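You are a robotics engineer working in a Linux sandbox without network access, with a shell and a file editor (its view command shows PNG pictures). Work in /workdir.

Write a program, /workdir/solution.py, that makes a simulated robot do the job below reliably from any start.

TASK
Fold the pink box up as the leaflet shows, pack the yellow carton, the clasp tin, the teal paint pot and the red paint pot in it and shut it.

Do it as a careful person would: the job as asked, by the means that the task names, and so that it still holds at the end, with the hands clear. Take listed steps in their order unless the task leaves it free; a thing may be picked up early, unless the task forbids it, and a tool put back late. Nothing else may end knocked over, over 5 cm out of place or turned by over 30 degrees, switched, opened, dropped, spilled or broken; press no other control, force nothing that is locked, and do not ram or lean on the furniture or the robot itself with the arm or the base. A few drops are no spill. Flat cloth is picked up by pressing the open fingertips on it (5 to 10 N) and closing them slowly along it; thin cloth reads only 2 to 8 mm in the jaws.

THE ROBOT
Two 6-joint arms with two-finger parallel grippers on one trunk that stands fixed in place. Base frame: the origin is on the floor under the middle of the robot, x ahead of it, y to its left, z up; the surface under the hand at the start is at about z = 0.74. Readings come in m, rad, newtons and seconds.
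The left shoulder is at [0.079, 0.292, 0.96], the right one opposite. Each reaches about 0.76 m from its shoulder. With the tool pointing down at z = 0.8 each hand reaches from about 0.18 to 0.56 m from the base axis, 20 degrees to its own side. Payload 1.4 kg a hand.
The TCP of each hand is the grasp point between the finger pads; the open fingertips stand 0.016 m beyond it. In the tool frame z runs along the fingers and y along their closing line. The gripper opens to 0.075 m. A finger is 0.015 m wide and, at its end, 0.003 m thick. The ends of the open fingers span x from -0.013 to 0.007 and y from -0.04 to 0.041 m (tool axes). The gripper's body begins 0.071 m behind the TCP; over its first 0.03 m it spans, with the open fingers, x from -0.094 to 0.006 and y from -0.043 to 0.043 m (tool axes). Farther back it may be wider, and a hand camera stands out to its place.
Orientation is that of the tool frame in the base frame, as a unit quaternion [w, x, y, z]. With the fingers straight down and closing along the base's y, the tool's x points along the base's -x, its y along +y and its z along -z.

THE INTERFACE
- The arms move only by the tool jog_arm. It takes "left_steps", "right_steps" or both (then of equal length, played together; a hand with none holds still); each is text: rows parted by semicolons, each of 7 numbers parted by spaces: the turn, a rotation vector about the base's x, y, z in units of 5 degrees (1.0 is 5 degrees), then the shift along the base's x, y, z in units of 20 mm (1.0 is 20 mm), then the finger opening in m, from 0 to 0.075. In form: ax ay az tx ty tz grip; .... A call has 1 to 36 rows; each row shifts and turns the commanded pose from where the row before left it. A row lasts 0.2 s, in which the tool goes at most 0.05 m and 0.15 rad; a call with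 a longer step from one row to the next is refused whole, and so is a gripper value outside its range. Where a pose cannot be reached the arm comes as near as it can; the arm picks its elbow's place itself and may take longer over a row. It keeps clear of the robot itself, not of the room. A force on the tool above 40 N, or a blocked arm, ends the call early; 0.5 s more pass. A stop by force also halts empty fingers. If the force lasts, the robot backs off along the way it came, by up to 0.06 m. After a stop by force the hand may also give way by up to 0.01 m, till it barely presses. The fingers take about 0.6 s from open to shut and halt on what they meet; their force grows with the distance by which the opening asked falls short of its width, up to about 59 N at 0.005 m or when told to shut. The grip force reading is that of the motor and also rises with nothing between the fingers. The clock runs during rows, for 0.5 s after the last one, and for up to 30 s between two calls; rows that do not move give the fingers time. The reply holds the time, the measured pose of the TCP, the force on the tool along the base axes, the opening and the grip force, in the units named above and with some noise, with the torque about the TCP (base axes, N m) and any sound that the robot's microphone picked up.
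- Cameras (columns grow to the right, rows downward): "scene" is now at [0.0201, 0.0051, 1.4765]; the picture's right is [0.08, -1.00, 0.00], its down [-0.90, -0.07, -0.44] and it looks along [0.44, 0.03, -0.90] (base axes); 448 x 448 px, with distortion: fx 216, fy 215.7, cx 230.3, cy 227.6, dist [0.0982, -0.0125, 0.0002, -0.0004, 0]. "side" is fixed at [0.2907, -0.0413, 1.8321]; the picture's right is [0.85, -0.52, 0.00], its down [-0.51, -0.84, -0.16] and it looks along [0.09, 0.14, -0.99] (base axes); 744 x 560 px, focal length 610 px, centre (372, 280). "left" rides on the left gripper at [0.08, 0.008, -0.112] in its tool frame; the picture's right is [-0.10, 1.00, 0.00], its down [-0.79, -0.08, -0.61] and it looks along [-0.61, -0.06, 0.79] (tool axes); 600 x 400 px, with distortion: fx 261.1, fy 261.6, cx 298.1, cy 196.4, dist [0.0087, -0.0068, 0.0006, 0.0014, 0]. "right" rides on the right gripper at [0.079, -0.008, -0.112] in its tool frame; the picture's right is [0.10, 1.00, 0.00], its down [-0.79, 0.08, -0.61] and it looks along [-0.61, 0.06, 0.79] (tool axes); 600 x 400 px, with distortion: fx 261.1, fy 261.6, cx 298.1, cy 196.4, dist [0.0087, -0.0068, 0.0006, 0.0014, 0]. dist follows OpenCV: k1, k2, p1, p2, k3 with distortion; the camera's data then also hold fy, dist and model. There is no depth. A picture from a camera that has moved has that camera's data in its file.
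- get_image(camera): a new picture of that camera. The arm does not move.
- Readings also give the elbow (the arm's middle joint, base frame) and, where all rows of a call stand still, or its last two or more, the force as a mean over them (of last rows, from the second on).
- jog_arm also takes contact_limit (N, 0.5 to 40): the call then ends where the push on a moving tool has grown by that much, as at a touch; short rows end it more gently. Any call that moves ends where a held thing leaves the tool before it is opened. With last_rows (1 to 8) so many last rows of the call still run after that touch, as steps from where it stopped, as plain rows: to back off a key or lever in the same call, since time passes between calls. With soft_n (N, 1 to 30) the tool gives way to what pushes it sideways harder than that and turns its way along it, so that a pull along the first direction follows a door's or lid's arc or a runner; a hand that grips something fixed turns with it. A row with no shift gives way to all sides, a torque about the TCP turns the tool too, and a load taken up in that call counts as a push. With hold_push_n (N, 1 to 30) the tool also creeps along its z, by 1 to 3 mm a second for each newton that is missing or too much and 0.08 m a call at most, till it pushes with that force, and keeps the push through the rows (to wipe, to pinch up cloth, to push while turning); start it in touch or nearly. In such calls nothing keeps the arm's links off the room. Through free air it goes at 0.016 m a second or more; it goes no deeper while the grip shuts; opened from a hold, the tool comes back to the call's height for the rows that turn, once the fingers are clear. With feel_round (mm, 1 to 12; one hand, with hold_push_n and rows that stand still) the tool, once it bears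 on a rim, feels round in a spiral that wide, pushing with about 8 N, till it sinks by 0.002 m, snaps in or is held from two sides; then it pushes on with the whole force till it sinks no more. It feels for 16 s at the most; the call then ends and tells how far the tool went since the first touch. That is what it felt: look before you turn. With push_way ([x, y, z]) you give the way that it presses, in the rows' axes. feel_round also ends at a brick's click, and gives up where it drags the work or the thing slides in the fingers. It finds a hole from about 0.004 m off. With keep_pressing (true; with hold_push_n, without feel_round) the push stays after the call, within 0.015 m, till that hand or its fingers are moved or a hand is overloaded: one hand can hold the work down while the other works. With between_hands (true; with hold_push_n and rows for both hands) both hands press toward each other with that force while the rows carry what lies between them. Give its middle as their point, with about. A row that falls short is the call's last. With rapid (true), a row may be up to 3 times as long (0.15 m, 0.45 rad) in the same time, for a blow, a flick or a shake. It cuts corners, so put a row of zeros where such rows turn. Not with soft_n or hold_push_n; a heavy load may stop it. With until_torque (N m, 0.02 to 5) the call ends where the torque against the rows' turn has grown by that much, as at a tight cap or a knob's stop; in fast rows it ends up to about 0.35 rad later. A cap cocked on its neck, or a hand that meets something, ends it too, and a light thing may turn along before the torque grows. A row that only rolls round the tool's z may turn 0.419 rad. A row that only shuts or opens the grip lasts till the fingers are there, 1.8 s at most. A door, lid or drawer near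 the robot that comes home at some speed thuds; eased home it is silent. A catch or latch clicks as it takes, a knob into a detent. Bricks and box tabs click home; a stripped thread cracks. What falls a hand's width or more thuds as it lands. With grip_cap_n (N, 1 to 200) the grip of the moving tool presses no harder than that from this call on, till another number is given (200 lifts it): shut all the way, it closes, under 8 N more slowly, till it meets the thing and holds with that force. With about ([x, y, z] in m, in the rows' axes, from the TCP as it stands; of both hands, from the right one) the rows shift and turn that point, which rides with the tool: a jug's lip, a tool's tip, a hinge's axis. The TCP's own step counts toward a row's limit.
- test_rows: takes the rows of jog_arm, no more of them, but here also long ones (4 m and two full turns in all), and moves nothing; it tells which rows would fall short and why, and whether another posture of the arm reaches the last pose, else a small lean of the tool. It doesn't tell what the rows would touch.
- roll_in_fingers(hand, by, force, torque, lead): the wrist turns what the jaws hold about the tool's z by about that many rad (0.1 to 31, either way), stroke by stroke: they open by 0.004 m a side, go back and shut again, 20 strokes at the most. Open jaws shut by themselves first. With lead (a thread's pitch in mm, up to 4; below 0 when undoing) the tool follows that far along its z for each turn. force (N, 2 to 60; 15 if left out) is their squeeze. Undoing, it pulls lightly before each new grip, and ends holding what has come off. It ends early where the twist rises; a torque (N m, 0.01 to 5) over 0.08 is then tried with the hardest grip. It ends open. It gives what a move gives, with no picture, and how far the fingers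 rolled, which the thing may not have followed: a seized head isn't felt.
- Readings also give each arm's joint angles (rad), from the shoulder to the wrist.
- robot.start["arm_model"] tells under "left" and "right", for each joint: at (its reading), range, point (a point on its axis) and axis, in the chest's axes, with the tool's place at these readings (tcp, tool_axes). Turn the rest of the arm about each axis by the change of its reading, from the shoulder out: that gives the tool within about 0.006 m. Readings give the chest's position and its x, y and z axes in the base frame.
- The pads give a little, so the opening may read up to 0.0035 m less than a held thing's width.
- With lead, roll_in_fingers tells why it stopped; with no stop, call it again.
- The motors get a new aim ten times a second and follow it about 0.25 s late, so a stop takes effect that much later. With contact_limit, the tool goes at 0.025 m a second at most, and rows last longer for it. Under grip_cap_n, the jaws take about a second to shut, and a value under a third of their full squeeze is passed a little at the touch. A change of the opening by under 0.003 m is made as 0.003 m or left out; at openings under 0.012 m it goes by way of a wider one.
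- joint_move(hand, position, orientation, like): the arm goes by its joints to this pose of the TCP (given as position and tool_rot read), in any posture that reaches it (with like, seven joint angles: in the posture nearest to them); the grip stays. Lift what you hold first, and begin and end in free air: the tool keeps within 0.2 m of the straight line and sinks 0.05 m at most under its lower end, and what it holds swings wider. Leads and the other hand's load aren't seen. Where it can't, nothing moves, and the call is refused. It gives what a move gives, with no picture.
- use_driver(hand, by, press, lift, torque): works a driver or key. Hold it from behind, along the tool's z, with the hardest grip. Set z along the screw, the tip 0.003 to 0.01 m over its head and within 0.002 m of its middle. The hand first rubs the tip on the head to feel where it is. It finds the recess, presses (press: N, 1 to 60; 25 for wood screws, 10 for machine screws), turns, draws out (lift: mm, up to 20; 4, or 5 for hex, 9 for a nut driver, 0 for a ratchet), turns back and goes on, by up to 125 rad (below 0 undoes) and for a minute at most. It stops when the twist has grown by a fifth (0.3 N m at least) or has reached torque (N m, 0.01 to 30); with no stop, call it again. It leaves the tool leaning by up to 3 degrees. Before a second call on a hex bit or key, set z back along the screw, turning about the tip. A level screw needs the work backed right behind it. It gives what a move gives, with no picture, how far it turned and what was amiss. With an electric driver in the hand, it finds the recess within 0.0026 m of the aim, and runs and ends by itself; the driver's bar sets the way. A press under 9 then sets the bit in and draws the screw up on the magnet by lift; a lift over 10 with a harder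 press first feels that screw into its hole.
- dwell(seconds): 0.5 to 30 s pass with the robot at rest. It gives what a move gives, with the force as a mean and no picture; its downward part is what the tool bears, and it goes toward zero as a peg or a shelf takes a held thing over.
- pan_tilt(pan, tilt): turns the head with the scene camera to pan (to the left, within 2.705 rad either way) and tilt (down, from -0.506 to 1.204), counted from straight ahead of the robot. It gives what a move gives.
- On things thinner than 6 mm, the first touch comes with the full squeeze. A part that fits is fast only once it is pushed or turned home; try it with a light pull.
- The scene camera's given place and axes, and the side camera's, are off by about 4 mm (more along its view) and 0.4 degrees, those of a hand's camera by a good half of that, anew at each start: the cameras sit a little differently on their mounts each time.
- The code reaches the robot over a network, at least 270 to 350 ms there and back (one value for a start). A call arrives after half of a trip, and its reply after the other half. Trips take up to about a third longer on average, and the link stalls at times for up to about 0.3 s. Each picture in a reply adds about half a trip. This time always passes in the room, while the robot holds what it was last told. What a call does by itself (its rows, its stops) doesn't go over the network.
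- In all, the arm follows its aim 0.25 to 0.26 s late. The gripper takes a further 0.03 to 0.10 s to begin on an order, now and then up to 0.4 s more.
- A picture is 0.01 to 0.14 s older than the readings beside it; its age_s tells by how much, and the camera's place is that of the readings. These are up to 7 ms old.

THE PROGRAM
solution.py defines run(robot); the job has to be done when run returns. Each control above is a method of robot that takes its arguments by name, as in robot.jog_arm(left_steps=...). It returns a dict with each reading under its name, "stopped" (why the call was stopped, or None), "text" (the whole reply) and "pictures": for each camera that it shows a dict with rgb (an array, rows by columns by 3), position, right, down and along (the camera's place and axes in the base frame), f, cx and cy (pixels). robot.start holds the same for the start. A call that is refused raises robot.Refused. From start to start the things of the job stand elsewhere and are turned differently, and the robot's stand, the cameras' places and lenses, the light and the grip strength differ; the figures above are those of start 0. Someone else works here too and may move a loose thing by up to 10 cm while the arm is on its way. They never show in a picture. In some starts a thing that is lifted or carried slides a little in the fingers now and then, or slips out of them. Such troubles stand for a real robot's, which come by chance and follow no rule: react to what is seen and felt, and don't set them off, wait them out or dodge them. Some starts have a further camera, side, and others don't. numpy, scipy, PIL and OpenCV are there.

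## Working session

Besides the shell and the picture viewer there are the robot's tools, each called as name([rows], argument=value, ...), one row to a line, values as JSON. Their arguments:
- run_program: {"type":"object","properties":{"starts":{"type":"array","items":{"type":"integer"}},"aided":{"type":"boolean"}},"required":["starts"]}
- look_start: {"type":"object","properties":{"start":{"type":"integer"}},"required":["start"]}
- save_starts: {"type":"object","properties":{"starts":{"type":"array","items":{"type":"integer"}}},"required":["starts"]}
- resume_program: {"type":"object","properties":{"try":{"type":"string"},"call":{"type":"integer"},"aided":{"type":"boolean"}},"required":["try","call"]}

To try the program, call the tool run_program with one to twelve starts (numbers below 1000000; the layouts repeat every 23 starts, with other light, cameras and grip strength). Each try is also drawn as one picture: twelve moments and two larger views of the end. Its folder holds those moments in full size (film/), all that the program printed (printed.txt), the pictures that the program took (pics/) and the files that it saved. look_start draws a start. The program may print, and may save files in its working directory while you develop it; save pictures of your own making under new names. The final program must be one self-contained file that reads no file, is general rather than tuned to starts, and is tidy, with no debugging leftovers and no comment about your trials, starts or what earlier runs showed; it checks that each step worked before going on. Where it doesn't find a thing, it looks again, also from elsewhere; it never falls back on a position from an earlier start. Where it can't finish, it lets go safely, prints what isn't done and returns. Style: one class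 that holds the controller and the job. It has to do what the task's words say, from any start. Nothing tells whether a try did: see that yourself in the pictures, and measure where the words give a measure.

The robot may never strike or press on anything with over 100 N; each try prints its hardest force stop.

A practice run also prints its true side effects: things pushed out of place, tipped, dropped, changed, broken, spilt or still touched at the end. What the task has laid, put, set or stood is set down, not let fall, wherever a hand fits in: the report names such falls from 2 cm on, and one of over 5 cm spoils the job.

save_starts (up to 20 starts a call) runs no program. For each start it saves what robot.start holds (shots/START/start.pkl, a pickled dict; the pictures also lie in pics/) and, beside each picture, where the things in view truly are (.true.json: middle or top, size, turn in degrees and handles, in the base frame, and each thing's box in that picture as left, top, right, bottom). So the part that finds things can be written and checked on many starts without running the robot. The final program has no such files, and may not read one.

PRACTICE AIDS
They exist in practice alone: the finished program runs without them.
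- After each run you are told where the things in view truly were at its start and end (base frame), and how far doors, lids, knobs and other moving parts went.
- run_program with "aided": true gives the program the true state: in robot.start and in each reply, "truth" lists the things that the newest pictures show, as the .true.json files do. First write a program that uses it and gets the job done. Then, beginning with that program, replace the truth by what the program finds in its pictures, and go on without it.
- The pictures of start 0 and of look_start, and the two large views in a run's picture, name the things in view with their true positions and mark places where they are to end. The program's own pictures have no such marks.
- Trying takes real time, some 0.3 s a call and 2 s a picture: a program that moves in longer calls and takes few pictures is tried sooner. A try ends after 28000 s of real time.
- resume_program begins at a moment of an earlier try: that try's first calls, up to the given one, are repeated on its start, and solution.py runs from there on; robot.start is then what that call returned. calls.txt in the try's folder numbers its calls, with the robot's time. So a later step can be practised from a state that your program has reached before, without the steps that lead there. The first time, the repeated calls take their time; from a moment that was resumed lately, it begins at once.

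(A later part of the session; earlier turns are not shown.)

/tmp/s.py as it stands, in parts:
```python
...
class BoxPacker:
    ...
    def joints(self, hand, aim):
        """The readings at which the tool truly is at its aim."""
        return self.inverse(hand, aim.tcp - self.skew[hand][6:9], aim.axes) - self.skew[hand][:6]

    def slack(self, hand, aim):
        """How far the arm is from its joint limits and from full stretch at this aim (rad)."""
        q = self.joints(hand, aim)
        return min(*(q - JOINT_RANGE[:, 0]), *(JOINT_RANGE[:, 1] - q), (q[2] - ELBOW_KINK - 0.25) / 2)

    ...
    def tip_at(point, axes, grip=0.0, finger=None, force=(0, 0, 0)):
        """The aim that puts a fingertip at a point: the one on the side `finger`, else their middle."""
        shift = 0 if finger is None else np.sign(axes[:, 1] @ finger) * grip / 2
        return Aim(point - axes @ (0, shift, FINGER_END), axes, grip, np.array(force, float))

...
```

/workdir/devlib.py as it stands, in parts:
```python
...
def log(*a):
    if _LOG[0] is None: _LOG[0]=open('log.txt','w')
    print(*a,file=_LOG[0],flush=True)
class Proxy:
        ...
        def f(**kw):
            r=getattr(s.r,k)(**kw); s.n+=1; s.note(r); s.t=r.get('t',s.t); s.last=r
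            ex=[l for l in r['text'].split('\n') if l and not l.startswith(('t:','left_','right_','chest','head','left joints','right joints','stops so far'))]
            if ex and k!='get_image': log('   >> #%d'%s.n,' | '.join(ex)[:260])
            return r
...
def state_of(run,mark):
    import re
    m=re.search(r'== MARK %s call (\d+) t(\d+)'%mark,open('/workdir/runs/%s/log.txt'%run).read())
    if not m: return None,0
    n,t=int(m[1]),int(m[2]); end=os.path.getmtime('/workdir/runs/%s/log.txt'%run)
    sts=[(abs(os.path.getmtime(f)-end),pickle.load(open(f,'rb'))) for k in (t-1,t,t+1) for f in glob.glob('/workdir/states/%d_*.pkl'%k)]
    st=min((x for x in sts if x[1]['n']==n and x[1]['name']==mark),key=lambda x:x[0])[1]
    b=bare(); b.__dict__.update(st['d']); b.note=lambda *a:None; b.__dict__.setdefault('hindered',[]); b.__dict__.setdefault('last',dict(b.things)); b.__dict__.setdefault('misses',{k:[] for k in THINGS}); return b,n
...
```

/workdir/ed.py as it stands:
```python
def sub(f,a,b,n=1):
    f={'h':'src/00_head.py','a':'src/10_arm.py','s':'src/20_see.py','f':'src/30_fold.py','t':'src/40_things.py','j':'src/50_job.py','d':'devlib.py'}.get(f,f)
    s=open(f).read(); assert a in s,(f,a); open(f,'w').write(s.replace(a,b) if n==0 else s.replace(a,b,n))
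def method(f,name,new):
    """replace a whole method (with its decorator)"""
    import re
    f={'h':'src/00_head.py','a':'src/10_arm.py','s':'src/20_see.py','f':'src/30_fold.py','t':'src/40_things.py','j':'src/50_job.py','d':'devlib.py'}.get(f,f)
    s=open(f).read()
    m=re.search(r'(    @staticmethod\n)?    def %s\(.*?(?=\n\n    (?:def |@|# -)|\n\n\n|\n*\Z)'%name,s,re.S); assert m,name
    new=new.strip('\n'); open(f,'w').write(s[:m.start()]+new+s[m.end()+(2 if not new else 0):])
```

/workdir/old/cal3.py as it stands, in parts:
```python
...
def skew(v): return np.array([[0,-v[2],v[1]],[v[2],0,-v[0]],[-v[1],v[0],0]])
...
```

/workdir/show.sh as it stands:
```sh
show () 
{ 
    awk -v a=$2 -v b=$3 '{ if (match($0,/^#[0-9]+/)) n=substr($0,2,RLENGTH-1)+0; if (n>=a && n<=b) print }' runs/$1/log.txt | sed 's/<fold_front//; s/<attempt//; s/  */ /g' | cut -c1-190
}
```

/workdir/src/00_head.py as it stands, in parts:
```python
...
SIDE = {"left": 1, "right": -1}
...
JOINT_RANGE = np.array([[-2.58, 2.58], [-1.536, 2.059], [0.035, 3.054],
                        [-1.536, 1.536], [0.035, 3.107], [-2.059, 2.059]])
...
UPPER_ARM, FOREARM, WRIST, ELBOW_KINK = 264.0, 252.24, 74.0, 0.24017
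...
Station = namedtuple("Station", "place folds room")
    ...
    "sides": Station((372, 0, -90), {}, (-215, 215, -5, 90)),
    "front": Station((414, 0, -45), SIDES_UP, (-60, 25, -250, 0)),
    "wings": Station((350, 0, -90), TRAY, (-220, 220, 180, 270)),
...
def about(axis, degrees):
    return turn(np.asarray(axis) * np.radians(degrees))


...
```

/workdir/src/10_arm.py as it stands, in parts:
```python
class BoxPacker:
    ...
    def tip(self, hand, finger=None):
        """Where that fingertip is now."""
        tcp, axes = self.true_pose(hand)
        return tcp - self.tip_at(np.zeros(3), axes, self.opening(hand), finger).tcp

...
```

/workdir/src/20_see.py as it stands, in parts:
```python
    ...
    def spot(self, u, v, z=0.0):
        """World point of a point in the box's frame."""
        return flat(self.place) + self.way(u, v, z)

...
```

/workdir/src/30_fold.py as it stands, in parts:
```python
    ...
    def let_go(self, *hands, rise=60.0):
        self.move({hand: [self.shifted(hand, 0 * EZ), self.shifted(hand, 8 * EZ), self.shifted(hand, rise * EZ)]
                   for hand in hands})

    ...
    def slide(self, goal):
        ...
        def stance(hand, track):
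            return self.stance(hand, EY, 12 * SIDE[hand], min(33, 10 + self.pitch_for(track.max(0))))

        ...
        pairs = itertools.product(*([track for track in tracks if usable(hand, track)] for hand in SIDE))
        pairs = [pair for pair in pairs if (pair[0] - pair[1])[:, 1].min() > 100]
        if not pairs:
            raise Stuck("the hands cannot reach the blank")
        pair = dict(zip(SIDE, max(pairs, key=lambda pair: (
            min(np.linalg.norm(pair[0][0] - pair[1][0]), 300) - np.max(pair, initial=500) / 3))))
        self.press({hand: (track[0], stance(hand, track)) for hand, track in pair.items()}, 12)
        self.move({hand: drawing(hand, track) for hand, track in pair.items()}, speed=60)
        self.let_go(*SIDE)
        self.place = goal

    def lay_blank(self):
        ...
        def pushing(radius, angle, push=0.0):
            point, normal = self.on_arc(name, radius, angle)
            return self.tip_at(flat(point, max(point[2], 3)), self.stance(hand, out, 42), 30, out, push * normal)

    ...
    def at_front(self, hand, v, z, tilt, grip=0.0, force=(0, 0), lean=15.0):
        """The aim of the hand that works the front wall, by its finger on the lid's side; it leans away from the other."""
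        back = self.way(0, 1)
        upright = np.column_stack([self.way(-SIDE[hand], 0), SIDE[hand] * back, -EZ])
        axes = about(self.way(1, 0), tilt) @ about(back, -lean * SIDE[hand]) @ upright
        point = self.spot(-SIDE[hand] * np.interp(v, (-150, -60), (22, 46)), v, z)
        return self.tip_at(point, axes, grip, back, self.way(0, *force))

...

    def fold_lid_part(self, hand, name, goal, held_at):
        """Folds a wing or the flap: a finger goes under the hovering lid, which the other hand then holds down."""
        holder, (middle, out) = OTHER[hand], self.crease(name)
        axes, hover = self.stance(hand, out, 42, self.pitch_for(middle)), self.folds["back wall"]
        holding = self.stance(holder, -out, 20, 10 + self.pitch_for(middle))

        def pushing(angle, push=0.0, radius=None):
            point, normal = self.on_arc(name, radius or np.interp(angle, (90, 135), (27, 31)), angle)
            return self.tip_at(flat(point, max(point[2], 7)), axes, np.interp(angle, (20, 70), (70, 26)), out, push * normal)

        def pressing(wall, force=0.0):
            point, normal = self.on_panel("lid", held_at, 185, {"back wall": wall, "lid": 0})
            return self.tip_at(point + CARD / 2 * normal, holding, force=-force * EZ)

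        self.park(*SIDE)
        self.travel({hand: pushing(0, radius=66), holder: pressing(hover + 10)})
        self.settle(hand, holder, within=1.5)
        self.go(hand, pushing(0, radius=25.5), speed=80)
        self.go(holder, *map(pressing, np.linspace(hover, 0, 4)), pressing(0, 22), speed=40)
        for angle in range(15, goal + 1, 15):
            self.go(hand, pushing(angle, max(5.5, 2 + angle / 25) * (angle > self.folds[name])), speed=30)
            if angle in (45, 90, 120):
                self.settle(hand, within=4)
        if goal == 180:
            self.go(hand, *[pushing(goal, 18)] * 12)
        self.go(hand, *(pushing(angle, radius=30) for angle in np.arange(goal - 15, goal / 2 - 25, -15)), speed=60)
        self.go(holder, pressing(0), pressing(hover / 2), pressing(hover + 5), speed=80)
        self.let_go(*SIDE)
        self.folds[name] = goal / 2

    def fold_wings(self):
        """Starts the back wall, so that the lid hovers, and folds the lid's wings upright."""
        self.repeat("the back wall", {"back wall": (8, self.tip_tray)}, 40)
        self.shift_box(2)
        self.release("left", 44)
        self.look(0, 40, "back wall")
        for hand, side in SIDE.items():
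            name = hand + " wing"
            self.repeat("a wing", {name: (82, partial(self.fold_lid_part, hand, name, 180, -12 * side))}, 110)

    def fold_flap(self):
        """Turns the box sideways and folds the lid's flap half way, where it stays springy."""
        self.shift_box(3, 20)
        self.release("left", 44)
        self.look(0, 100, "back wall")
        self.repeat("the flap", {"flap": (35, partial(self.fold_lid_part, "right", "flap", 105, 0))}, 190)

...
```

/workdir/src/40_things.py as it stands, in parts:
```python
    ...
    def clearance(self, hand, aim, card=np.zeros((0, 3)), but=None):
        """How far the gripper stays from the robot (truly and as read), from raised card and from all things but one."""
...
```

```bash
cd /workdir; cat > e14.py <<'EOF'
from ed import *
sub('f','def fold_lid_part(self, hand, name, goal, held_at):','def fold_lid_part(self, hand, name, goal, under, held_at):')
sub('f','pushing(0, radius=25.5)','pushing(0, radius=under)')
sub('f','name, 180, -12 * side)','name, 180, 29, -12 * side)')
sub('f','"flap", 105, 0)','"flap", 105, 25.5, 0)')
EOF
python e14.py; cat > t_sl2.py <<'EOF'
from devlib import *
import glob
np.set_printoptions(precision=2)
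for d in sorted(glob.glob('runs/09[236]_start*')):
    b,n=state_of(d[5:],'fold_front')
    if b is None: continue
    out=[]
    for aim in (b.at_front('right',-179,12,30),b.at_front('right',-74,80,38,34),b.at_front('right',-43,6,0,28),b.at_front('right',-61,11,0,lean=28),b.at_front('right',-36,66,0,75,lean=28)):
        q=b.joints('right',aim); m=np.r_[q-JOINT_RANGE[:,0],JOINT_RANGE[:,1]-q,(q[2]-ELBOW_KINK-.25)/2]
        out.append('%5.2f(j%d%s)'%(m.min(),m.argmin()%6+1,'-+s'[m.argmin()//6]))
    print(d[5:].ljust(14),np.round(b.place).tolist(),*out,np.round(b.skew['right'][3:6],2).tolist())
EOF
python t_sl2.py
```

```text
092_start122   [414.0, 40.0, -45.0]  0.30(j6-)  0.29(j6-)  0.32(j6-)  0.20(j6-)  0.19(j6-) [-0.02, 0.01, 0.01]
092_start125   [412.0, 41.0, -46.0]  0.34(j6-)  0.34(j6-)  0.36(j6-)  0.24(j6-)  0.23(j6-) [-0.07, 0.02, -0.03]
092_start126   [414.0, -33.0, -45.0]  0.08(j6-)  0.16(j6-)  0.25(j6-)  0.11(j6-)  0.10(j6-) [0.03, -0.05, -0.04]
092_start127   [415.0, 2.0, -45.0]  0.18(j6-)  0.22(j6-)  0.27(j6-)  0.14(j6-)  0.13(j6-) [0.02, 0.02, -0.01]
092_start128   [413.0, -1.0, -45.0]  0.20(j3+)  0.25(j6-)  0.30(j6-)  0.17(j6-)  0.16(j6-) [0.06, 0.01, -0.02]
092_start129   [412.0, -35.0, -46.0] -0.06(j6-)  0.03(j6-)  0.12(j6-) -0.02(j6-) -0.03(j6-) [-0.02, 0.01, 0.07]
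092_start130   [412.0, 42.0, -44.0]  0.34(j6-)  0.34(j6-)  0.37(j6-)  0.25(j6-)  0.24(j6-) [-0.01, -0.0, -0.05]
092_start131   [413.0, -3.0, -45.0]  0.19(j6-)  0.23(j6-)  0.29(j6-)  0.16(j6-)  0.15(j6-) [-0.01, 0.03, -0.04]
092_start132   [415.0, -31.0, -44.0]  0.03(j6-)  0.11(j6-)  0.20(j6-)  0.06(j6-)  0.05(j6-) [0.04, -0.06, -0.0]
092_start133   [413.0, 6.0, -45.0]  0.15(j6-)  0.18(j6-)  0.23(j6-)  0.10(j6-)  0.09(j6-) [-0.0, 0.0, 0.05]
092_start134   [415.0, -34.0, -44.0] -0.08(j6-)  0.03(j6-)  0.13(j6-) -0.00(j6-) -0.02(j6-) [-0.07, 0.03, 0.02]
092_start135   [414.0, -34.0, -45.0]  0.01(j6-)  0.11(j6-)  0.21(j6-)  0.07(j6-)  0.06(j6-) [-0.02, -0.0, -0.04]
093_start122   [415.0, 40.0, -45.0]  0.28(j6-)  0.28(j6-)  0.30(j6-)  0.18(j6-)  0.18(j6-) [-0.0, 0.0, 0.03]
093_start133   [413.0, 7.0, -45.0]  0.17(j6-)  0.19(j6-)  0.24(j6-)  0.11(j6-)  0.10(j6-) [-0.0, 0.0, 0.04]
093_start136   [412.0, -34.0, -45.0] -0.00(j6-)  0.09(j6-)  0.19(j6-)  0.05(j6-)  0.03(j6-) [-0.02, 0.03, -0.0]
093_start137   [414.0, -32.0, -44.0] -0.07(j6-)  0.02(j6-)  0.11(j6-) -0.03(j6-) -0.04(j6-) [-0.02, -0.04, 0.07]
093_start138   [416.0, 2.0, -44.0]  0.22(j6-)  0.26(j6-)  0.32(j6-)  0.19(j6-)  0.18(j6-) [0.02, -0.01, -0.07]
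093_start139   [413.0, 42.0, -45.0]  0.33(j3+)  0.35(j6-)  0.37(j6-)  0.25(j6-)  0.24(j6-) [0.02, -0.02, -0.03]
093_start140   [416.0, -33.0, -45.0] -0.01(j6-)  0.09(j6-)  0.19(j6-)  0.06(j6-)  0.04(j6-) [-0.06, 0.03, -0.03]
093_start141   [415.0, 41.0, -45.0]  0.34(j3+)  0.35(j6-)  0.37(j6-)  0.25(j6-)  0.24(j6-) [0.01, 0.02, -0.03]
093_start142   [414.0, 3.0, -45.0]  0.15(j6-)  0.17(j6-)  0.22(j6-)  0.09(j6-)  0.08(j6-) [0.02, -0.01, 0.07]
093_start72    [413.0, 42.0, -45.0]  0.30(j3+)  0.36(j6-)  0.38(j6-)  0.26(j6-)  0.25(j6-) [0.01, 0.02, -0.03]
093_start80    [418.0, -29.0, -45.0]  0.09(j6-)  0.17(j6-)  0.26(j6-)  0.12(j6-)  0.10(j6-) [0.03, -0.05, -0.05]
093_start92    [412.0, 6.0, -45.0]  0.25(j3+)  0.30(j6-)  0.35(j6-)  0.22(j6-)  0.20(j6-) [0.02, -0.01, -0.07]
096_start138   [415.0, 3.0, -44.0]  0.23(j6-)  0.27(j6-)  0.33(j6-)  0.19(j6-)  0.18(j6-) [0.02, -0.01, -0.07]
096_start143   [416.0, 41.0, -45.0]  0.31(j6-)  0.31(j6-)  0.33(j6-)  0.21(j6-)  0.20(j6-) [-0.03, 0.06, -0.01]
096_start144   [415.0, -33.0, -45.0]  0.00(j6-)  0.10(j6-)  0.19(j6-)  0.05(j6-)  0.04(j6-) [-0.01, 0.02, 0.0]
096_start145   [415.0, 39.0, -44.0]  0.27(j6-)  0.27(j6-)  0.29(j6-)  0.17(j6-)  0.16(j6-) [-0.01, 0.0, 0.03]
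096_start146   [415.0, -33.0, -45.0]  0.01(j6-)  0.10(j6-)  0.20(j6-)  0.06(j6-)  0.05(j6-) [-0.04, 0.02, -0.02]
096_start147   [415.0, -33.0, -44.0]  0.02(j6-)  0.11(j6-)  0.21(j6-)  0.07(j6-)  0.05(j6-) [0.07, -0.0, -0.0]
096_start148   [416.0, 43.0, -44.0]  0.29(j6-)  0.30(j6-)  0.33(j6-)  0.21(j6-)  0.20(j6-) [-0.07, 0.02, -0.03]
096_start149   [414.0, -33.0, -44.0]  0.06(j6-)  0.15(j6-)  0.25(j6-)  0.11(j6-)  0.09(j6-) [0.03, -0.05, -0.05]
096_start150   [412.0, -7.0, -45.0]  0.18(j6-)  0.22(j6-)  0.28(j6-)  0.14(j6-)  0.13(j6-) [0.03, 0.02, -0.01]
096_start151   [414.0, -5.0, -45.0]  0.18(j3+)  0.25(j6-)  0.31(j6-)  0.17(j6-)  0.16(j6-) [0.07, 0.01, -0.02]
096_start152   [414.0, -32.0, -45.0] -0.04(j6-)  0.04(j6-)  0.12(j6-) -0.01(j6-) -0.03(j6-) [-0.02, 0.0, 0.08]Traceback (most recent call last):
  File "/workdir/t_sl2.py", line 5, in <module>
    b,n=state_of(d[5:],'fold_front')
        ~~~~~~~~^^^^^^^^^^^^^^^^^^^^
  File "/workdir/devlib.py", line 151, in state_of
    sts=[(abs(os.path.getmtime(f)-end),pickle.load(open(f,'rb'))) for k in (t-1,t,t+1) for f in glob.glob('/workdir/states/%d_*.pkl'%k)]
                                       ~~~~~~~~~~~^^^^^^^^^^^^^^
EOFError: Ran out of input
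```

```bash
cd /workdir; find states -size 0 -delete; df -h /workdir | tail -1; cat > t_sl3.py <<'EOF'
from devlib import *
b,n=state_of('093_start133','fold_front')
b.skew={h:np.zeros(15) for h in SIDE}; b.things={}
for y in (-35,-20,0,40):
  for yaw in (-37,-45,-50,-55):
    b.place=np.array([414,y,yaw],float)
    R=[b.at_front('right',-179,12,30),b.at_front('right',-74,80,38,34),b.at_front('right',-54,81,38,38),b.at_front('right',-43,6,0,28),b.at_front('right',-61,11,0,lean=28),b.at_front('right',-36,66,0,75,lean=28),b.at_front('right',-80,102,38,75)]
    hold=b.tip_at(b.spot(-86.5,20,14),b.stance('left',b.way(1,0),0,20),0); edge=b.spot(0,71.5); sw=about(b.way(1,0),-48)
    L=[b.tip_at(b.spot(-86.5,20,14),b.stance('left',b.way(1,0),0,0),44),hold._replace(tcp=edge+sw@(hold.tcp-edge),axes=sw@hold.axes),b.tip_at(b.spot(-68,-61,48),b.stance('left',b.way(-1,0),14,12))]
    print(y,yaw,'R',' '.join('%5.2f'%b.slack('right',a) for a in R),'clear',' '.join('%3.0f'%b.clearance('right',a) for a in R),'L',' '.join('%5.2f'%b.slack('left',a) for a in L))
EOF
python t_sl3.py
```

```text
/dev/vda        252G   14G   68G  17% /
-35 -37 R -0.31 -0.13 -0.10  0.03 -0.10 -0.12 -0.19 clear  57  95  95  95  95  95  95 L  0.51  0.54  0.20
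-35 -45 R  0.00  0.10  0.11  0.19  0.05  0.04  0.06 clear  31  95  95  95  95  95  75 L  0.59  0.43  0.38
-35 -50 R  0.17  0.24  0.24  0.29  0.15  0.14  0.22 clear  17  94  95  95  95  95  64 L  0.56  0.35  0.49
-35 -55 R  0.12  0.37  0.37  0.39  0.26  0.25  0.34 clear   4  86  95  95  95  95  54 L  0.54  0.23  0.60
-20 -37 R -0.23 -0.08 -0.05  0.07 -0.07 -0.08 -0.12 clear  57  95  95  95  95  95  95 L  0.54  0.55  0.22
-20 -45 R  0.08  0.15  0.16  0.22  0.09  0.08  0.12 clear  31  95  95  95  95  95  75 L  0.61  0.44  0.40
-20 -50 R  0.19  0.29  0.29  0.32  0.19  0.18  0.27 clear  17  94  95  95  95  95  64 L  0.59  0.35  0.51
-20 -55 R  0.15  0.42  0.41  0.42  0.30  0.29  0.36 clear   4  86  95  95  95  95  54 L  0.56  0.24  0.63
0 -37 R -0.13 -0.01  0.01  0.11 -0.02 -0.04 -0.05 clear  57  95  95  95  95  95  95 L  0.59  0.56  0.26
0 -45 R  0.18  0.21  0.22  0.27  0.14  0.12  0.19 clear  31  95  95  95  95  95  75 L  0.64  0.46  0.44
0 -50 R  0.22  0.35  0.34  0.37  0.24  0.23  0.34 clear  17  94  95  95  95  95  64 L  0.62  0.35  0.55
0 -55 R  0.19  0.47  0.46  0.47  0.35  0.34  0.40 clear   4  86  95  95  95  95  54 L  0.59  0.25  0.67
40 -37 R  0.04  0.12  0.13  0.19  0.06  0.05  0.09 clear  57  95  95  95  95  95  95 L  0.68  0.58  0.33
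40 -45 R  0.33  0.32  0.32  0.34  0.22  0.22  0.31 clear  31  95  95  95  95  95  75 L  0.69  0.44  0.52
40 -50 R  0.30  0.45  0.44  0.45  0.33  0.33  0.45 clear  17  94  95  95  95  95  64 L  0.67  0.35  0.64
40 -55 R  0.30  0.57  0.55  0.53  0.44  0.44  0.49 clear   4  86  95  95  95  95  54 L  0.64  0.25  0.76
```

```bash
cd /workdir; python - <<'EOF'
from ed import *
sub('h','"front": Station((414, 0, -45)','"front": Station((417, 0, -48)')
EOF
. ./show.sh; grep -n ">>" runs/096_start*/log.txt | grep -v "click\|left the tool" | cut -c1-200; show 096_start150 85 135 | grep -v "settle\|park\|let_go\|glance" | cut -c1-190; grep "note\|LOOK" runs/096_start148/log.txt | sed -n '/FL/,$p' | cut -c1-120
```

```text
runs/096_start150/log.txt:68:   >> #88 right hand out of reach, approached as far as the arm can: row 21 (row 21: the arm would meet the robot's body; short by 0.007 m and 0.0 rad)
runs/096_start150/log.txt:83:   >> #104 stopped in row 8 (left hand): the force on the tool passed its limit at 40 N (the readings are from after the stop); the commanded pose is now the measured one
#86 t153 travel<press<slide l tip [-98.2 194.3 13.5] err [-0.2 -0.7 1. ] F [-2 0 3] w0 r tip [ 54.2 -140.6 12.6] err [-0.7 -0.6 0. ] F [0 0 2] w0 | 491 -89 1 y-29 t0
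#87 t155 press<slide<lay_blank l tip [-100.2 194.7 1.3] err [-2.1 -0.4 -1.1] F [-1 0 18] w0 r tip [ 54. -142.3 0.9] err [-1. -2.2 -1.6] F [ 0 -1 14] w0 | 491 -89 1 y-29 t0
 >> #88 right hand out of reach, approached as far as the arm can: row 21 (row 21: the arm would meet the robot's body; short by 0.007 m and 0.0 rad)
#88 t160 slide<lay_blank STOP l tip [-162.1 194.1 -0.3] err [-5.1 -2.3 -2.7] F [ 3 0 15] w0 r tip [ -79.2 -169. 1.2] err [16. -2.1 -1.3] F [ 8 0 11] w0 | 414 -63 1 y-37 t0
 LOOK #93 share 0.40 [396. -46.4 -45.4] err [-17. 15.6 -7.4] 
#95 t176 travel<swing_aside<overview l tip [-458.8 216.3 265.2] err [0.1 0.1 0.2] F [ 0 -1 -2] w0 r tip [ 134.2 -393.3 264.5] err [ 1.1 -1.9 -0.5] F [-1 0 -3] w0 | 413 -62 2 y-38 t0
 LOOK #100 share 0.99 [418.5 -63.9 -37.5] err [ 5.5 -1.9 0.5] 
#101 t187 travel<press<slide l tip [-98. 194.8 13.3] err [ 0. -0.2 0.8] F [-1 0 3] w0 r tip [108.4 -2.1 13.3] err [ 0.3 -2. 0.8] F [-1 -1 2] w0 | 413 -62 2 y-38 t0
#103 t190 press<slide<lay_blank l tip [-100.7 194. 2. ] err [-2.6 -0.9 -0.4] F [-5 -1 20] w0 r tip [107.5 -2.8 1. ] err [-0.6 -2.6 -1.4] F [ 0 -2 18] w0 | 414 -62 1 y-38 t0
 >> #104 stopped in row 8 (left hand): the force on the tool passed its limit at 40 N (the readings are from after the stop); the commanded pose is now the measured one
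#104 t192 slide<lay_blank STOP l tip [-48. 217.9 5.8] err [0. 0. 0.] F [3 1 1] w0 r tip [ 97.2 -18.6 4.4] err [0. 0. 0.] F [-2 -3 2] w0 | 412 -54 1 y-52 t0
 LOOK #109 share 0.10 [373.4 -8.9 -82.8] err [-38.6 45.1 -30.8] 
#111 t208 travel<swing_aside<overview l tip [-451. -128.9 261.6] err [-3.2 -3.2 -3.3] F [-1 0 -1] w0 r tip [ 397.6 -192.1 265.2] err [-0. -0.9 0.3] F [ 0 -1 -1] w0 | 412 -54 2 y-52 t0
 LOOK #117 share 0.99 [417. -55.4 -51.5] err [ 5. -1.4 0.5] 
#118 t221 travel<press<slide l tip [-97. 195.1 14.9] err [1. 0.1 2.4] F [0 0 3] w0 r tip [108.4 -96.4 12.6] err [ 0.4 -1.3 0.1] F [ 0 -2 2] w0 | 412 -54 2 y-52 t0
#120 t224 press<slide<lay_blank l tip [-100.4 195. 1.9] err [-2.3 0. -0.5] F [-1 1 18] w0 r tip [108. -98.1 0.9] err [ 0. -3. -1.6] F [ 1 1 11] w0 | 412 -54 1 y-52 t0
#121 t227 slide<lay_blank l tip [-82.6 198. 3. ] err [4.6 0.9 0.3] F [-6 1 12] w0 r tip [ 39.8 -138.7 0.7] err [ 3.1 -2.1 -1.7] F [ 7 2 14] w0 | 382 -38 2 y-65 t0
 LOOK #125 share 0.99 [386. -40.4 -64.8] err [ 5. -2.4 0.2] 
#126 t239 travel<press<slide l tip [-98.5 195.3 14.7] err [-0.5 0.4 2.3] F [-3 -2 2] w0 r tip [108.6 -1.5 13. ] err [ 0.6 -1.4 0.5] F [ 0 -1 1] w0 | 381 -38 2 y-65 t0
#129 t242 press<slide<lay_blank l tip [-98.5 195. 1.9] err [-0.5 -0.1 -0.6] F [-5 -2 17] w0 r tip [108.8 0.3 1.1] err [ 0.7 0.4 -1.3] F [1 3 9] w0 | 382 -38 1 y-65 t0
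#130 t245 slide<lay_blank l tip [-39.9 219.5 2.6] err [ 0.9 0.1 -0. ] F [-10 -4 16] w0 r tip [ 62.7 -46.6 1.3] err [ 0.3 -1.5 -1.2] F [ 5 5 10] w0 | 371 -13 1 y-87 t0
 LOOK #134 share 0.98 [377.4 -14.4 -86.9] err [ 6.4 -1.4 0.1] 
== MARK lay_blank call 135 t255 | 371 -13 2 y-87 t0
   LOOK #374 share 0.91 [ 402.2  104.8 -180. ] err [  -5.8    2.8 -360. ] FL 59/55
   LOOK #374 share 0.91 [ 402.2  104.8 -180. ] err [  -5.8    2.8 -360. ] FL 59/55
   LOOK #385 share 0.92 [ 404.2  108.8 -179.9] err [  -3.8    6.8 -359.9] 
   note seen yellow carton [ 557.  -258.5    0. ] 0.79 5.32 T [ 561. -264.    0.]
   note seen yellow carton [ 557.5 -260.     0. ] 0.79 1.58 T [ 561. -264.    0.]
   LOOK #402 share 0.91 [ 405.3  109.  -180. ] err [  -2.7    7.  -360. ] 
   note seen clasp tin [ 330.5 -248.     0. ] 0.66 5.59 T [ 337. -250.    8.]
   note seen clasp tin [ 330.5 -248.     0. ] 0.64 0.0 T [ 337. -250.    8.]
   LOOK #428 share 0.90 [ 405.7  108.6 -180.1] err [  -2.3    6.6 -360.1] 
   note seen teal paint pot [199. 251.   0.] 0.77 3.04 T [207. 249.  67.]
   note seen teal paint pot [199. 251.   0.] 0.82 0.0 T [207. 249.  67.]
   LOOK #449 share 0.92 [ 404.9  108.8 -180. ] err [  -3.1    6.8 -360. ] 
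   note seen teal paint pot [340.5 230.    0. ] 0.78 2.5 T [349. 227.  82.]
   note seen teal paint pot [341. 230.   0.] 0.78 0.5 T [349. 227.  82.]
   LOOK #471 share 0.91 [ 404.7  108.9 -179.9] err [  -3.3    6.9 -359.9] 
   note seen red paint pot [305.  338.5   0. ] 0.79 4.3 T [314. 336. -92.]
   note seen red paint pot [305. 338.   0.] 0.77 0.5 T [314. 336. -92.]
   LOOK #491 share 0.89 [ 404.9  108.1 -179.9] err [  -3.1    6.1 -359.9] 
   note showing 0.56 0.58 0.79 0.35
   LOOK #520 share 0.87 [ 409.1  115.1 -179.9] err [-0.9  8.1  0.1] BW 84/88 LID 95/94
   LOOK #520 share 0.87 [ 409.1  115.3 -179.9] err [-0.9  8.3  0.1] BW 84/88 LID 95/94
   note showing 0.27 0.45 0.19 0.17
```

```bash
cd /workdir; python - <<'EOF'
from ed import *
sub('f','''        self.let_go(*SIDE)
        self.place = goal
''','''        self.place = places[sum(np.linalg.norm(track - self.tip(hand), axis=1) for hand, track in pair.items()).argmin()]
        self.let_go(*SIDE)
''')
EOF
python -c "import devlib"; cat > rep.py <<'EOF'
"""compact report of aided runs"""
import re,glob,sys
for d in sorted(glob.glob('runs/%s_start*'%sys.argv[1])):
    s=open(d+'/log.txt').read()
    marks=[(m[0],int(m[1])) for m in re.findall(r'== MARK (\w+) call (\d+)',s)]
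    n=[b[1]-a[1] for a,b in zip([('',0)]+marks,marks)]
    odd=[re.sub(' +',' ',l)[:110] for l in s.split('\n') if 'TROUBLE' in l or ('>>' in l and 'click' not in l and not ('left the tool' in l))]
    L=s.split('\n'); odd+=['slip '+L[i+1][:40] for i,l in enumerate(L) if 'left the tool' in l and 'bring' in L[i+1]]
    low=[(m[0],m[1]) for m in re.findall(r'LOOK #(\d+) share (0\.[0-5]\d)',s)]
    show=re.findall(r'note showing (.*)',s)
    print(d[5:],n,'low',low,'|'.join(x.strip() for x in show),*('\n      '+o for o in odd))
EOF
python rep.py 096
```

```text
096_start138 [53, 40, 17, 51, 48, 45, 79, 32, 90, 28] low [] 0.50 0.51 0.73 0.38|0.34 0.52 0.20 0.18
096_start143 [48, 56, 24, 71, 52, 52, 76, 35, 93, 31] low [] 0.45 0.47 0.77 0.45|0.31 0.47 0.20 0.18
096_start144 [44, 32, 11, 60, 58, 49, 121, 32, 103, 30] low [] 0.62 0.60 0.72 0.55|0.36 0.42 0.22 0.19
096_start145 [46, 61, 20, 54, 54, 49, 108, 33, 90, 29] low [] 0.61 0.59 0.77 0.46|0.28 0.45 0.19 0.17
096_start146 [44, 13, 18, 62, 54, 42, 82, 35, 92, 30] low [] 0.51 0.52 0.72 0.38|0.35 0.39 0.21 0.19
096_start147 [44, 49, 17, 53, 51, 51, 79, 30, 86, 28] low [] 0.67 0.66 0.75 0.35|0.39 0.44 0.23 0.22
096_start148 [60, 32, 18, 54, 53, 46, 78, 34, 117, 29] low [] 0.56 0.58 0.79 0.35|0.27 0.45 0.19 0.17
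096_start149 [44, 62, 9, 49, 58, 43, 81, 28, 87, 31] low [] 0.59 0.57 0.73 0.34|0.36 0.45 0.22 0.20 
      slip #67 t123 bring<put<put_aside STOP r tip 
096_start150 [44, 41, 50, 51, 51, 47, 78, 30, 79, 28] low [('93', '0.40'), ('109', '0.10')] 0.64 0.61 0.75 0.47|0.37 0.43 0.23 0.20 
       >> #88 right hand out of reach, approached as far as the arm can: row 21 (row 21: the arm would meet the robo 
       >> #104 stopped in row 8 (left hand): the force on the tool passed its limit at 40 N (the readings are from a
096_start151 [45, 42, 15, 49, 47, 44, 74, 31, 80, 27] low [] 0.65 0.64 0.73 0.37|0.36 0.39 0.22 0.19
096_start152 [51, 44, 9, 51, 49, 47, 77, 28, 77, 27] low [] 0.57 0.60 0.75 0.43|0.37 0.41 0.24 0.20
096_start92 [63, 49, 17, 54, 51, 49, 76, 33, 85, 25] low [] 0.49 0.51 0.71 0.36|0.32 0.49 0.19 0.16
```

run_program(starts=[153,154,155,156,157,158,159,160,161,162,163,164], aided=true)

```text
start 153: the program ran to its end; ended at 912 s after 479 calls; force stops 0; side effects: none; picture: runs/097_start153/film.png
truly, at the start (base frame, m): pink box middle [0.356, 0.11, 0.741], turned -94.0 degrees; yellow carton middle [0.363, -0.108, 0.753], turned -73.0 degrees; pink box inside top [0.358, 0.11, 0.743], turned -94.0 degrees; clasp tin middle [0.483, -0.098, 0.751], turned 139.0 degrees; teal paint pot middle [0.345, 0.351, 0.756], turned -112.0 degrees; red paint pot middle [0.409, 0.407, 0.756], turned -28.0 degrees; folded t-shirt middle [0.4, -0.463, 0.771], turned -89.0 degrees; folded t-shirt middle [0.391, -0.46, 0.75], turned -91.0 degrees; pink box left side middle [0.363, 0.219, 0.741], turned to 0.0 degrees (shut 90.0, open 0.0); pink box left front ear middle [0.266, 0.225, 0.741], turned to -0.0 degrees (shut 90.0, open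 0.0); pink box left back ear middle [0.456, 0.213, 0.741], turned to 0.0 degrees (shut 90.0, open 0.0); pink box front wall middle [0.262, 0.116, 0.741], turned to -0.0 degrees (shut 90.0, open 0.0); pink box wall top middle [0.236, 0.118, 0.741], turned to -0.0 degrees (shut 90.0, open 0.0); pink box inner wall middle [0.211, 0.119, 0.741], turned to -0.0 degrees (shut 90.0, open 0.0); pink box back wall middle [0.45, 0.104, 0.741], turned to -0.0 degrees (shut 90.0, open 0.0); pink box left lid wing middle [0.548, 0.197, 0.741], turned to 0.0 degrees (shut 90.0, open 0.0)
truly, at the end (base frame, m): pink box middle [0.399, 0.113, 0.741], turned -179.0 degrees; yellow carton middle [0.375, 0.095, 0.756], turned 180.0 degrees; pink box inside top [0.399, 0.111, 0.743], turned -179.0 degrees; clasp tin middle [0.446, 0.094, 0.754], turned 109.0 degrees; teal paint pot middle [0.436, 0.144, 0.759], turned 143.0 degrees; red paint pot middle [0.371, 0.144, 0.759], turned -133.0 degrees; pink box right front ear middle [0.341, 0.18, 0.764], turned to 89.6 degrees (shut 90.0, open 0.0); pink box wall top middle [0.399, 0.181, 0.787], turned to 82.1 degrees (shut 90.0, open 0.0); pink box right side middle [0.313, 0.112, 0.764], turned to 89.4 degrees (shut 90.0, open 0.0); pink box right lid wing middle [0.32, 0.108, 0.767], turned to 99.5 degrees (shut 90.0, open 0.0); pink box front wall middle [0.399, 0.184, 0.764], turned to 89.4 degrees (shut 90.0, open 0.0); pink box inner wall middle [0.399, 0.177, 0.765], turned to 96.9 degrees (shut 90.0, open 0.0); pink box lid flap middle [0.399, 0.173, 0.763], turned to 87.0 degrees (shut 90.0, open 0.0); pink box lid middle [0.399, 0.107, 0.784], turned to 93.1 degrees (shut 90.0, open 0.0); folded t-shirt middle [0.4, -0.463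, 0.771], turned -89.0 degrees; pink box left front ear middle [0.457, 0.182, 0.764], turned to 89.6 degrees (shut 90.0, open 0.0)
truly, parts that move: pink box left side turns from 90 (shut) to 0 (open) degrees: 0 at the start, 0 to 150.1 on the way, 89.6 at the end; pink box left front ear turns from 90 (shut) to 0 (open) degrees: -0 at the start, -41.8 to 151.1 on the way, 89.6 at the end; pink box left back ear turns from 90 (shut) to 0 (open) degrees: 0 at the start, -41.8 to 160.8 on the way, 89.5 at the end; pink box front wall turns from 90 (shut) to 0 (open) degrees: -0 at the start, -0 to 90.7 on the way, 89.4 at the end; pink box wall top turns from 90 (shut) to 0 (open) degrees: -0 at the start, -0 to 98.3 on the way, 82.1 at the end; pink box inner wall turns from 90 (shut) to 0 (open) degrees: -0 at the start, -0 to 108.3 on the way, 96.9 at the end; pink box back wall turns from 90 (shut) to 0 (open) degrees: -0 at the start, -0 to 90.5 on the way, 89.1 at the end; pink box left lid wing turns from 90 (shut) to 0 (open) degrees: 0 at the start, 0 to 172 on the way, 98.8 at the end
survey#46 clear_the_way#74 lay_blank#83 fold_sides#147 fold_ears#199 fold_front#246 fold_wings#325 fold_flap#355 pack_all#441 close#471 t912

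start 154: the program ran to its end; ended at 1077 s after 564 calls; force stops 1, the hardest at 40 N; side effects: none; picture: runs/097_start154/film.png
truly, at the start (base frame, m): pink box middle [0.513, 0.008, 0.741], turned 89.0 degrees; yellow carton middle [0.27, -0.183, 0.753], turned -33.0 degrees; pink box inside top [0.511, 0.008, 0.743], turned 89.0 degrees; clasp tin middle [0.379, -0.196, 0.751], turned -104.0 degrees; teal paint pot middle [0.504, 0.249, 0.756], turned -113.0 degrees; red paint pot middle [0.344, 0.213, 0.756], turned 101.0 degrees; stepped side panel middle [0.45, 0.508, 0.854], turned -90.0 degrees; price tag middle [0.325, 0.47, 0.765], turned -90.0 degrees; stepped side panel middle [0.45, 0.432, 0.854], turned -90.0 degrees; card holder middle [0.325, 0.47, 0.747], turned -90.0 degrees; blue bear key ring middle [0.29, 0.637, 0.773], turned -90.0 degrees; pink clay dish middle [0.24, 0.514, 0.751], turned -90.0 degrees; green clay dish middle [0.24, 0.426, 0.751], turned -90.0 degrees; panel holder middle [0.45, 0.47, 0.752], turned -90.0 degrees; pink box left lid wing middle [0.326, -0.089, 0.742], turned to 0.0 degrees (shut 90.0, open 0.0); key ring holder middle [0.26, 0.73, 0.747], turned -90.0 degrees
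truly, at the end (base frame, m): pink box middle [0.396, 0.065, 0.741], turned 180.0 degrees; yellow carton middle [0.372, 0.047, 0.756], turned -1.0 degrees; pink box inside top [0.396, 0.064, 0.743], turned 180.0 degrees; clasp tin middle [0.439, 0.046, 0.754], turned -119.0 degrees; teal paint pot middle [0.429, 0.094, 0.759], turned 154.0 degrees; red paint pot middle [0.366, 0.093, 0.759], turned 26.0 degrees; green clay dish middle [0.24, 0.426, 0.751], turned -90.0 degrees; pink box right front ear middle [0.338, 0.134, 0.764], turned to 89.6 degrees (shut 90.0, open 0.0); pink box wall top middle [0.396, 0.134, 0.787], turned to 81.0 degrees (shut 90.0, open 0.0); stepped side panel middle [0.45, 0.432, 0.854], turned -90.0 degrees; price tag middle [0.325, 0.47, 0.765], turned -90.0 degrees; pink box front wall middle [0.396, 0.137, 0.764], turned to 89.4 degrees (shut 90.0, open 0.0); pink box inner wall middle [0.396, 0.13, 0.765], turned to 98.0 degrees (shut 90.0, open 0.0); pink box lid flap middle [0.396, 0.126, 0.762], turned to 85.9 degrees (shut 90.0, open 0.0); pink box right side middle [0.309, 0.066, 0.764], turned to 89.5 degrees (shut 90.0, open 0.0); pink box right lid wing middle [0.316, 0.062, 0.767], turned to 99.6 degrees (shut 90.0, open 0.0)
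truly, parts that move: pink box left lid wing turns from 90 (shut) to 0 (open) degrees: 0 at the start, -0.1 to 172 on the way, 99.6 at the end; pink box right lid wing turns from 90 (shut) to 0 (open) degrees: 0 at the start, -0.3 to 172 on the way, 99.6 at the end; pink box right back ear turns from 90 (shut) to 0 (open) degrees: 0 at the start, -29.8 to 162.6 on the way, 89.5 at the end; pink box left back ear turns from 90 (shut) to 0 (open) degrees: 0 at the start, -33.3 to 163.5 on the way, 89.5 at the end; pink box lid turns from 90 (shut) to 0 (open) degrees: -0 at the start, -1 to 94 on the way, 94 at the end; pink box lid flap turns from 90 (shut) to 0 (open) degrees: 0 at the start, 0 to 113 on the way, 85.9 at the end; pink box back wall turns from 90 (shut) to 0 (open) degrees: 0 at the start, -0.1 to 90.6 on the way, 88.6 at the end; pink box left side turns from 90 (shut) to 0 (open) degrees: 0 at the start, 0 to 148 on the way, 90.6 at the end
survey#44 clear_the_way#105 lay_blank#169 fold_sides#223 fold_ears#279 fold_front#323 fold_wings#409 fold_flap#443 pack_all#528 close#556 t1077

start 155: the program ran to its end; ended at 952 s after 553 calls; force stops 0; side effects: none; picture: runs/097_start155/film.png
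truly, at the start (base frame, m): pink box middle [0.431, -0.088, 0.741], turned -88.0 degrees; yellow carton middle [0.358, -0.269, 0.753], turned 17.0 degrees; pink box inside top [0.433, -0.088, 0.743], turned -88.0 degrees; clasp tin middle [0.63, -0.296, 0.751], turned -49.0 degrees; teal paint pot middle [0.507, 0.136, 0.756], turned -34.0 degrees; red paint pot middle [0.482, 0.205, 0.756], turned 104.0 degrees; green cat key ring middle [0.33, 0.537, 0.773], turned -90.0 degrees; blue bear key ring middle [0.39, 0.537, 0.773], turned -90.0 degrees; pink clay dish middle [0.34, 0.414, 0.751], turned -90.0 degrees; pink box right front ear middle [0.339, -0.201, 0.741], turned to -0.0 degrees (shut 90.0, open 0.0); price tag middle [0.425, 0.37, 0.765], turned -90.0 degrees; pink box right side middle [0.435, -0.197, 0.741], turned to 0.0 degrees (shut 90.0, open 0.0); stepped side panel middle [0.55, 0.408, 0.854], turned -90.0 degrees; card holder middle [0.425, 0.37, 0.747], turned -90.0 degrees; key ring holder middle [0.36, 0.63, 0.747], turned -90.0 degrees; green clay dish middle [0.34, 0.326, 0.751], turned -90.0 degrees
truly, at the end (base frame, m): pink box middle [0.403, 0.033, 0.741], turned -180.0 degrees; yellow carton middle [0.378, 0.015, 0.756], turned 1.0 degrees; pink box inside top [0.403, 0.031, 0.743], turned -180.0 degrees; clasp tin middle [0.452, 0.013, 0.754], turned -48.0 degrees; teal paint pot middle [0.439, 0.067, 0.759], turned -108.0 degrees; red paint pot middle [0.372, 0.066, 0.759], turned 30.0 degrees; green clay dish middle [0.34, 0.326, 0.751], turned -90.0 degrees; pink clay dish middle [0.34, 0.414, 0.751], turned -90.0 degrees; price tag middle [0.425, 0.37, 0.765], turned -90.0 degrees; pink box right front ear middle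 [0.344, 0.101, 0.764], turned to 89.6 degrees (shut 90.0, open 0.0); pink box wall top middle [0.402, 0.102, 0.787], turned to 81.7 degrees (shut 90.0, open 0.0); card holder middle [0.425, 0.37, 0.747], turned -90.0 degrees; pink box front wall middle [0.402, 0.105, 0.764], turned to 89.4 degrees (shut 90.0, open 0.0); pink box inner wall middle [0.402, 0.098, 0.765], turned to 97.3 degrees (shut 90.0, open 0.0); pink box lid flap middle [0.402, 0.093, 0.762], turned to 84.2 degrees (shut 90.0, open 0.0); stepped side panel middle [0.55, 0.332, 0.854], turned -90.0 degrees
truly, parts that move: pink box right front ear turns from 90 (shut) to 0 (open) degrees: -0 at the start, -62.2 to 147.5 on the way, 89.6 at the end; pink box right side turns from 90 (shut) to 0 (open) degrees: 0 at the start, 0 to 155.9 on the way, 90.1 at the end; pink box inner wall turns from 90 (shut) to 0 (open) degrees: 0 at the start, 0 to 107 on the way, 97.3 at the end; pink box wall top turns from 90 (shut) to 0 (open) degrees: -0 at the start, -0 to 98.1 on the way, 81.7 at the end; pink box front wall turns from 90 (shut) to 0 (open) degrees: -0 at the start, -0 to 90.8 on the way, 89.4 at the end; pink box left front ear turns from 90 (shut) to 0 (open) degrees: -0 at the start, -25.8 to 153.5 on the way, 89.6 at the end; pink box left side turns from 90 (shut) to 0 (open) degrees: 0 at the start, -0.1 to 145.6 on the way, 89.7 at the end; pink box back wall turns from 90 (shut) to 0 (open) degrees: -0 at the start, -0 to 90.5 on the way, 87.4 at the end
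survey#66 clear_the_way#133 lay_blank#144 fold_sides#213 fold_ears#265 fold_front#313 fold_wings#393 fold_flap#424 pack_all#518 close#545 t952

start 156: the program ran to its end; ended at 925 s after 468 calls; force stops 0; side effects: none; picture: runs/097_start156/film.png
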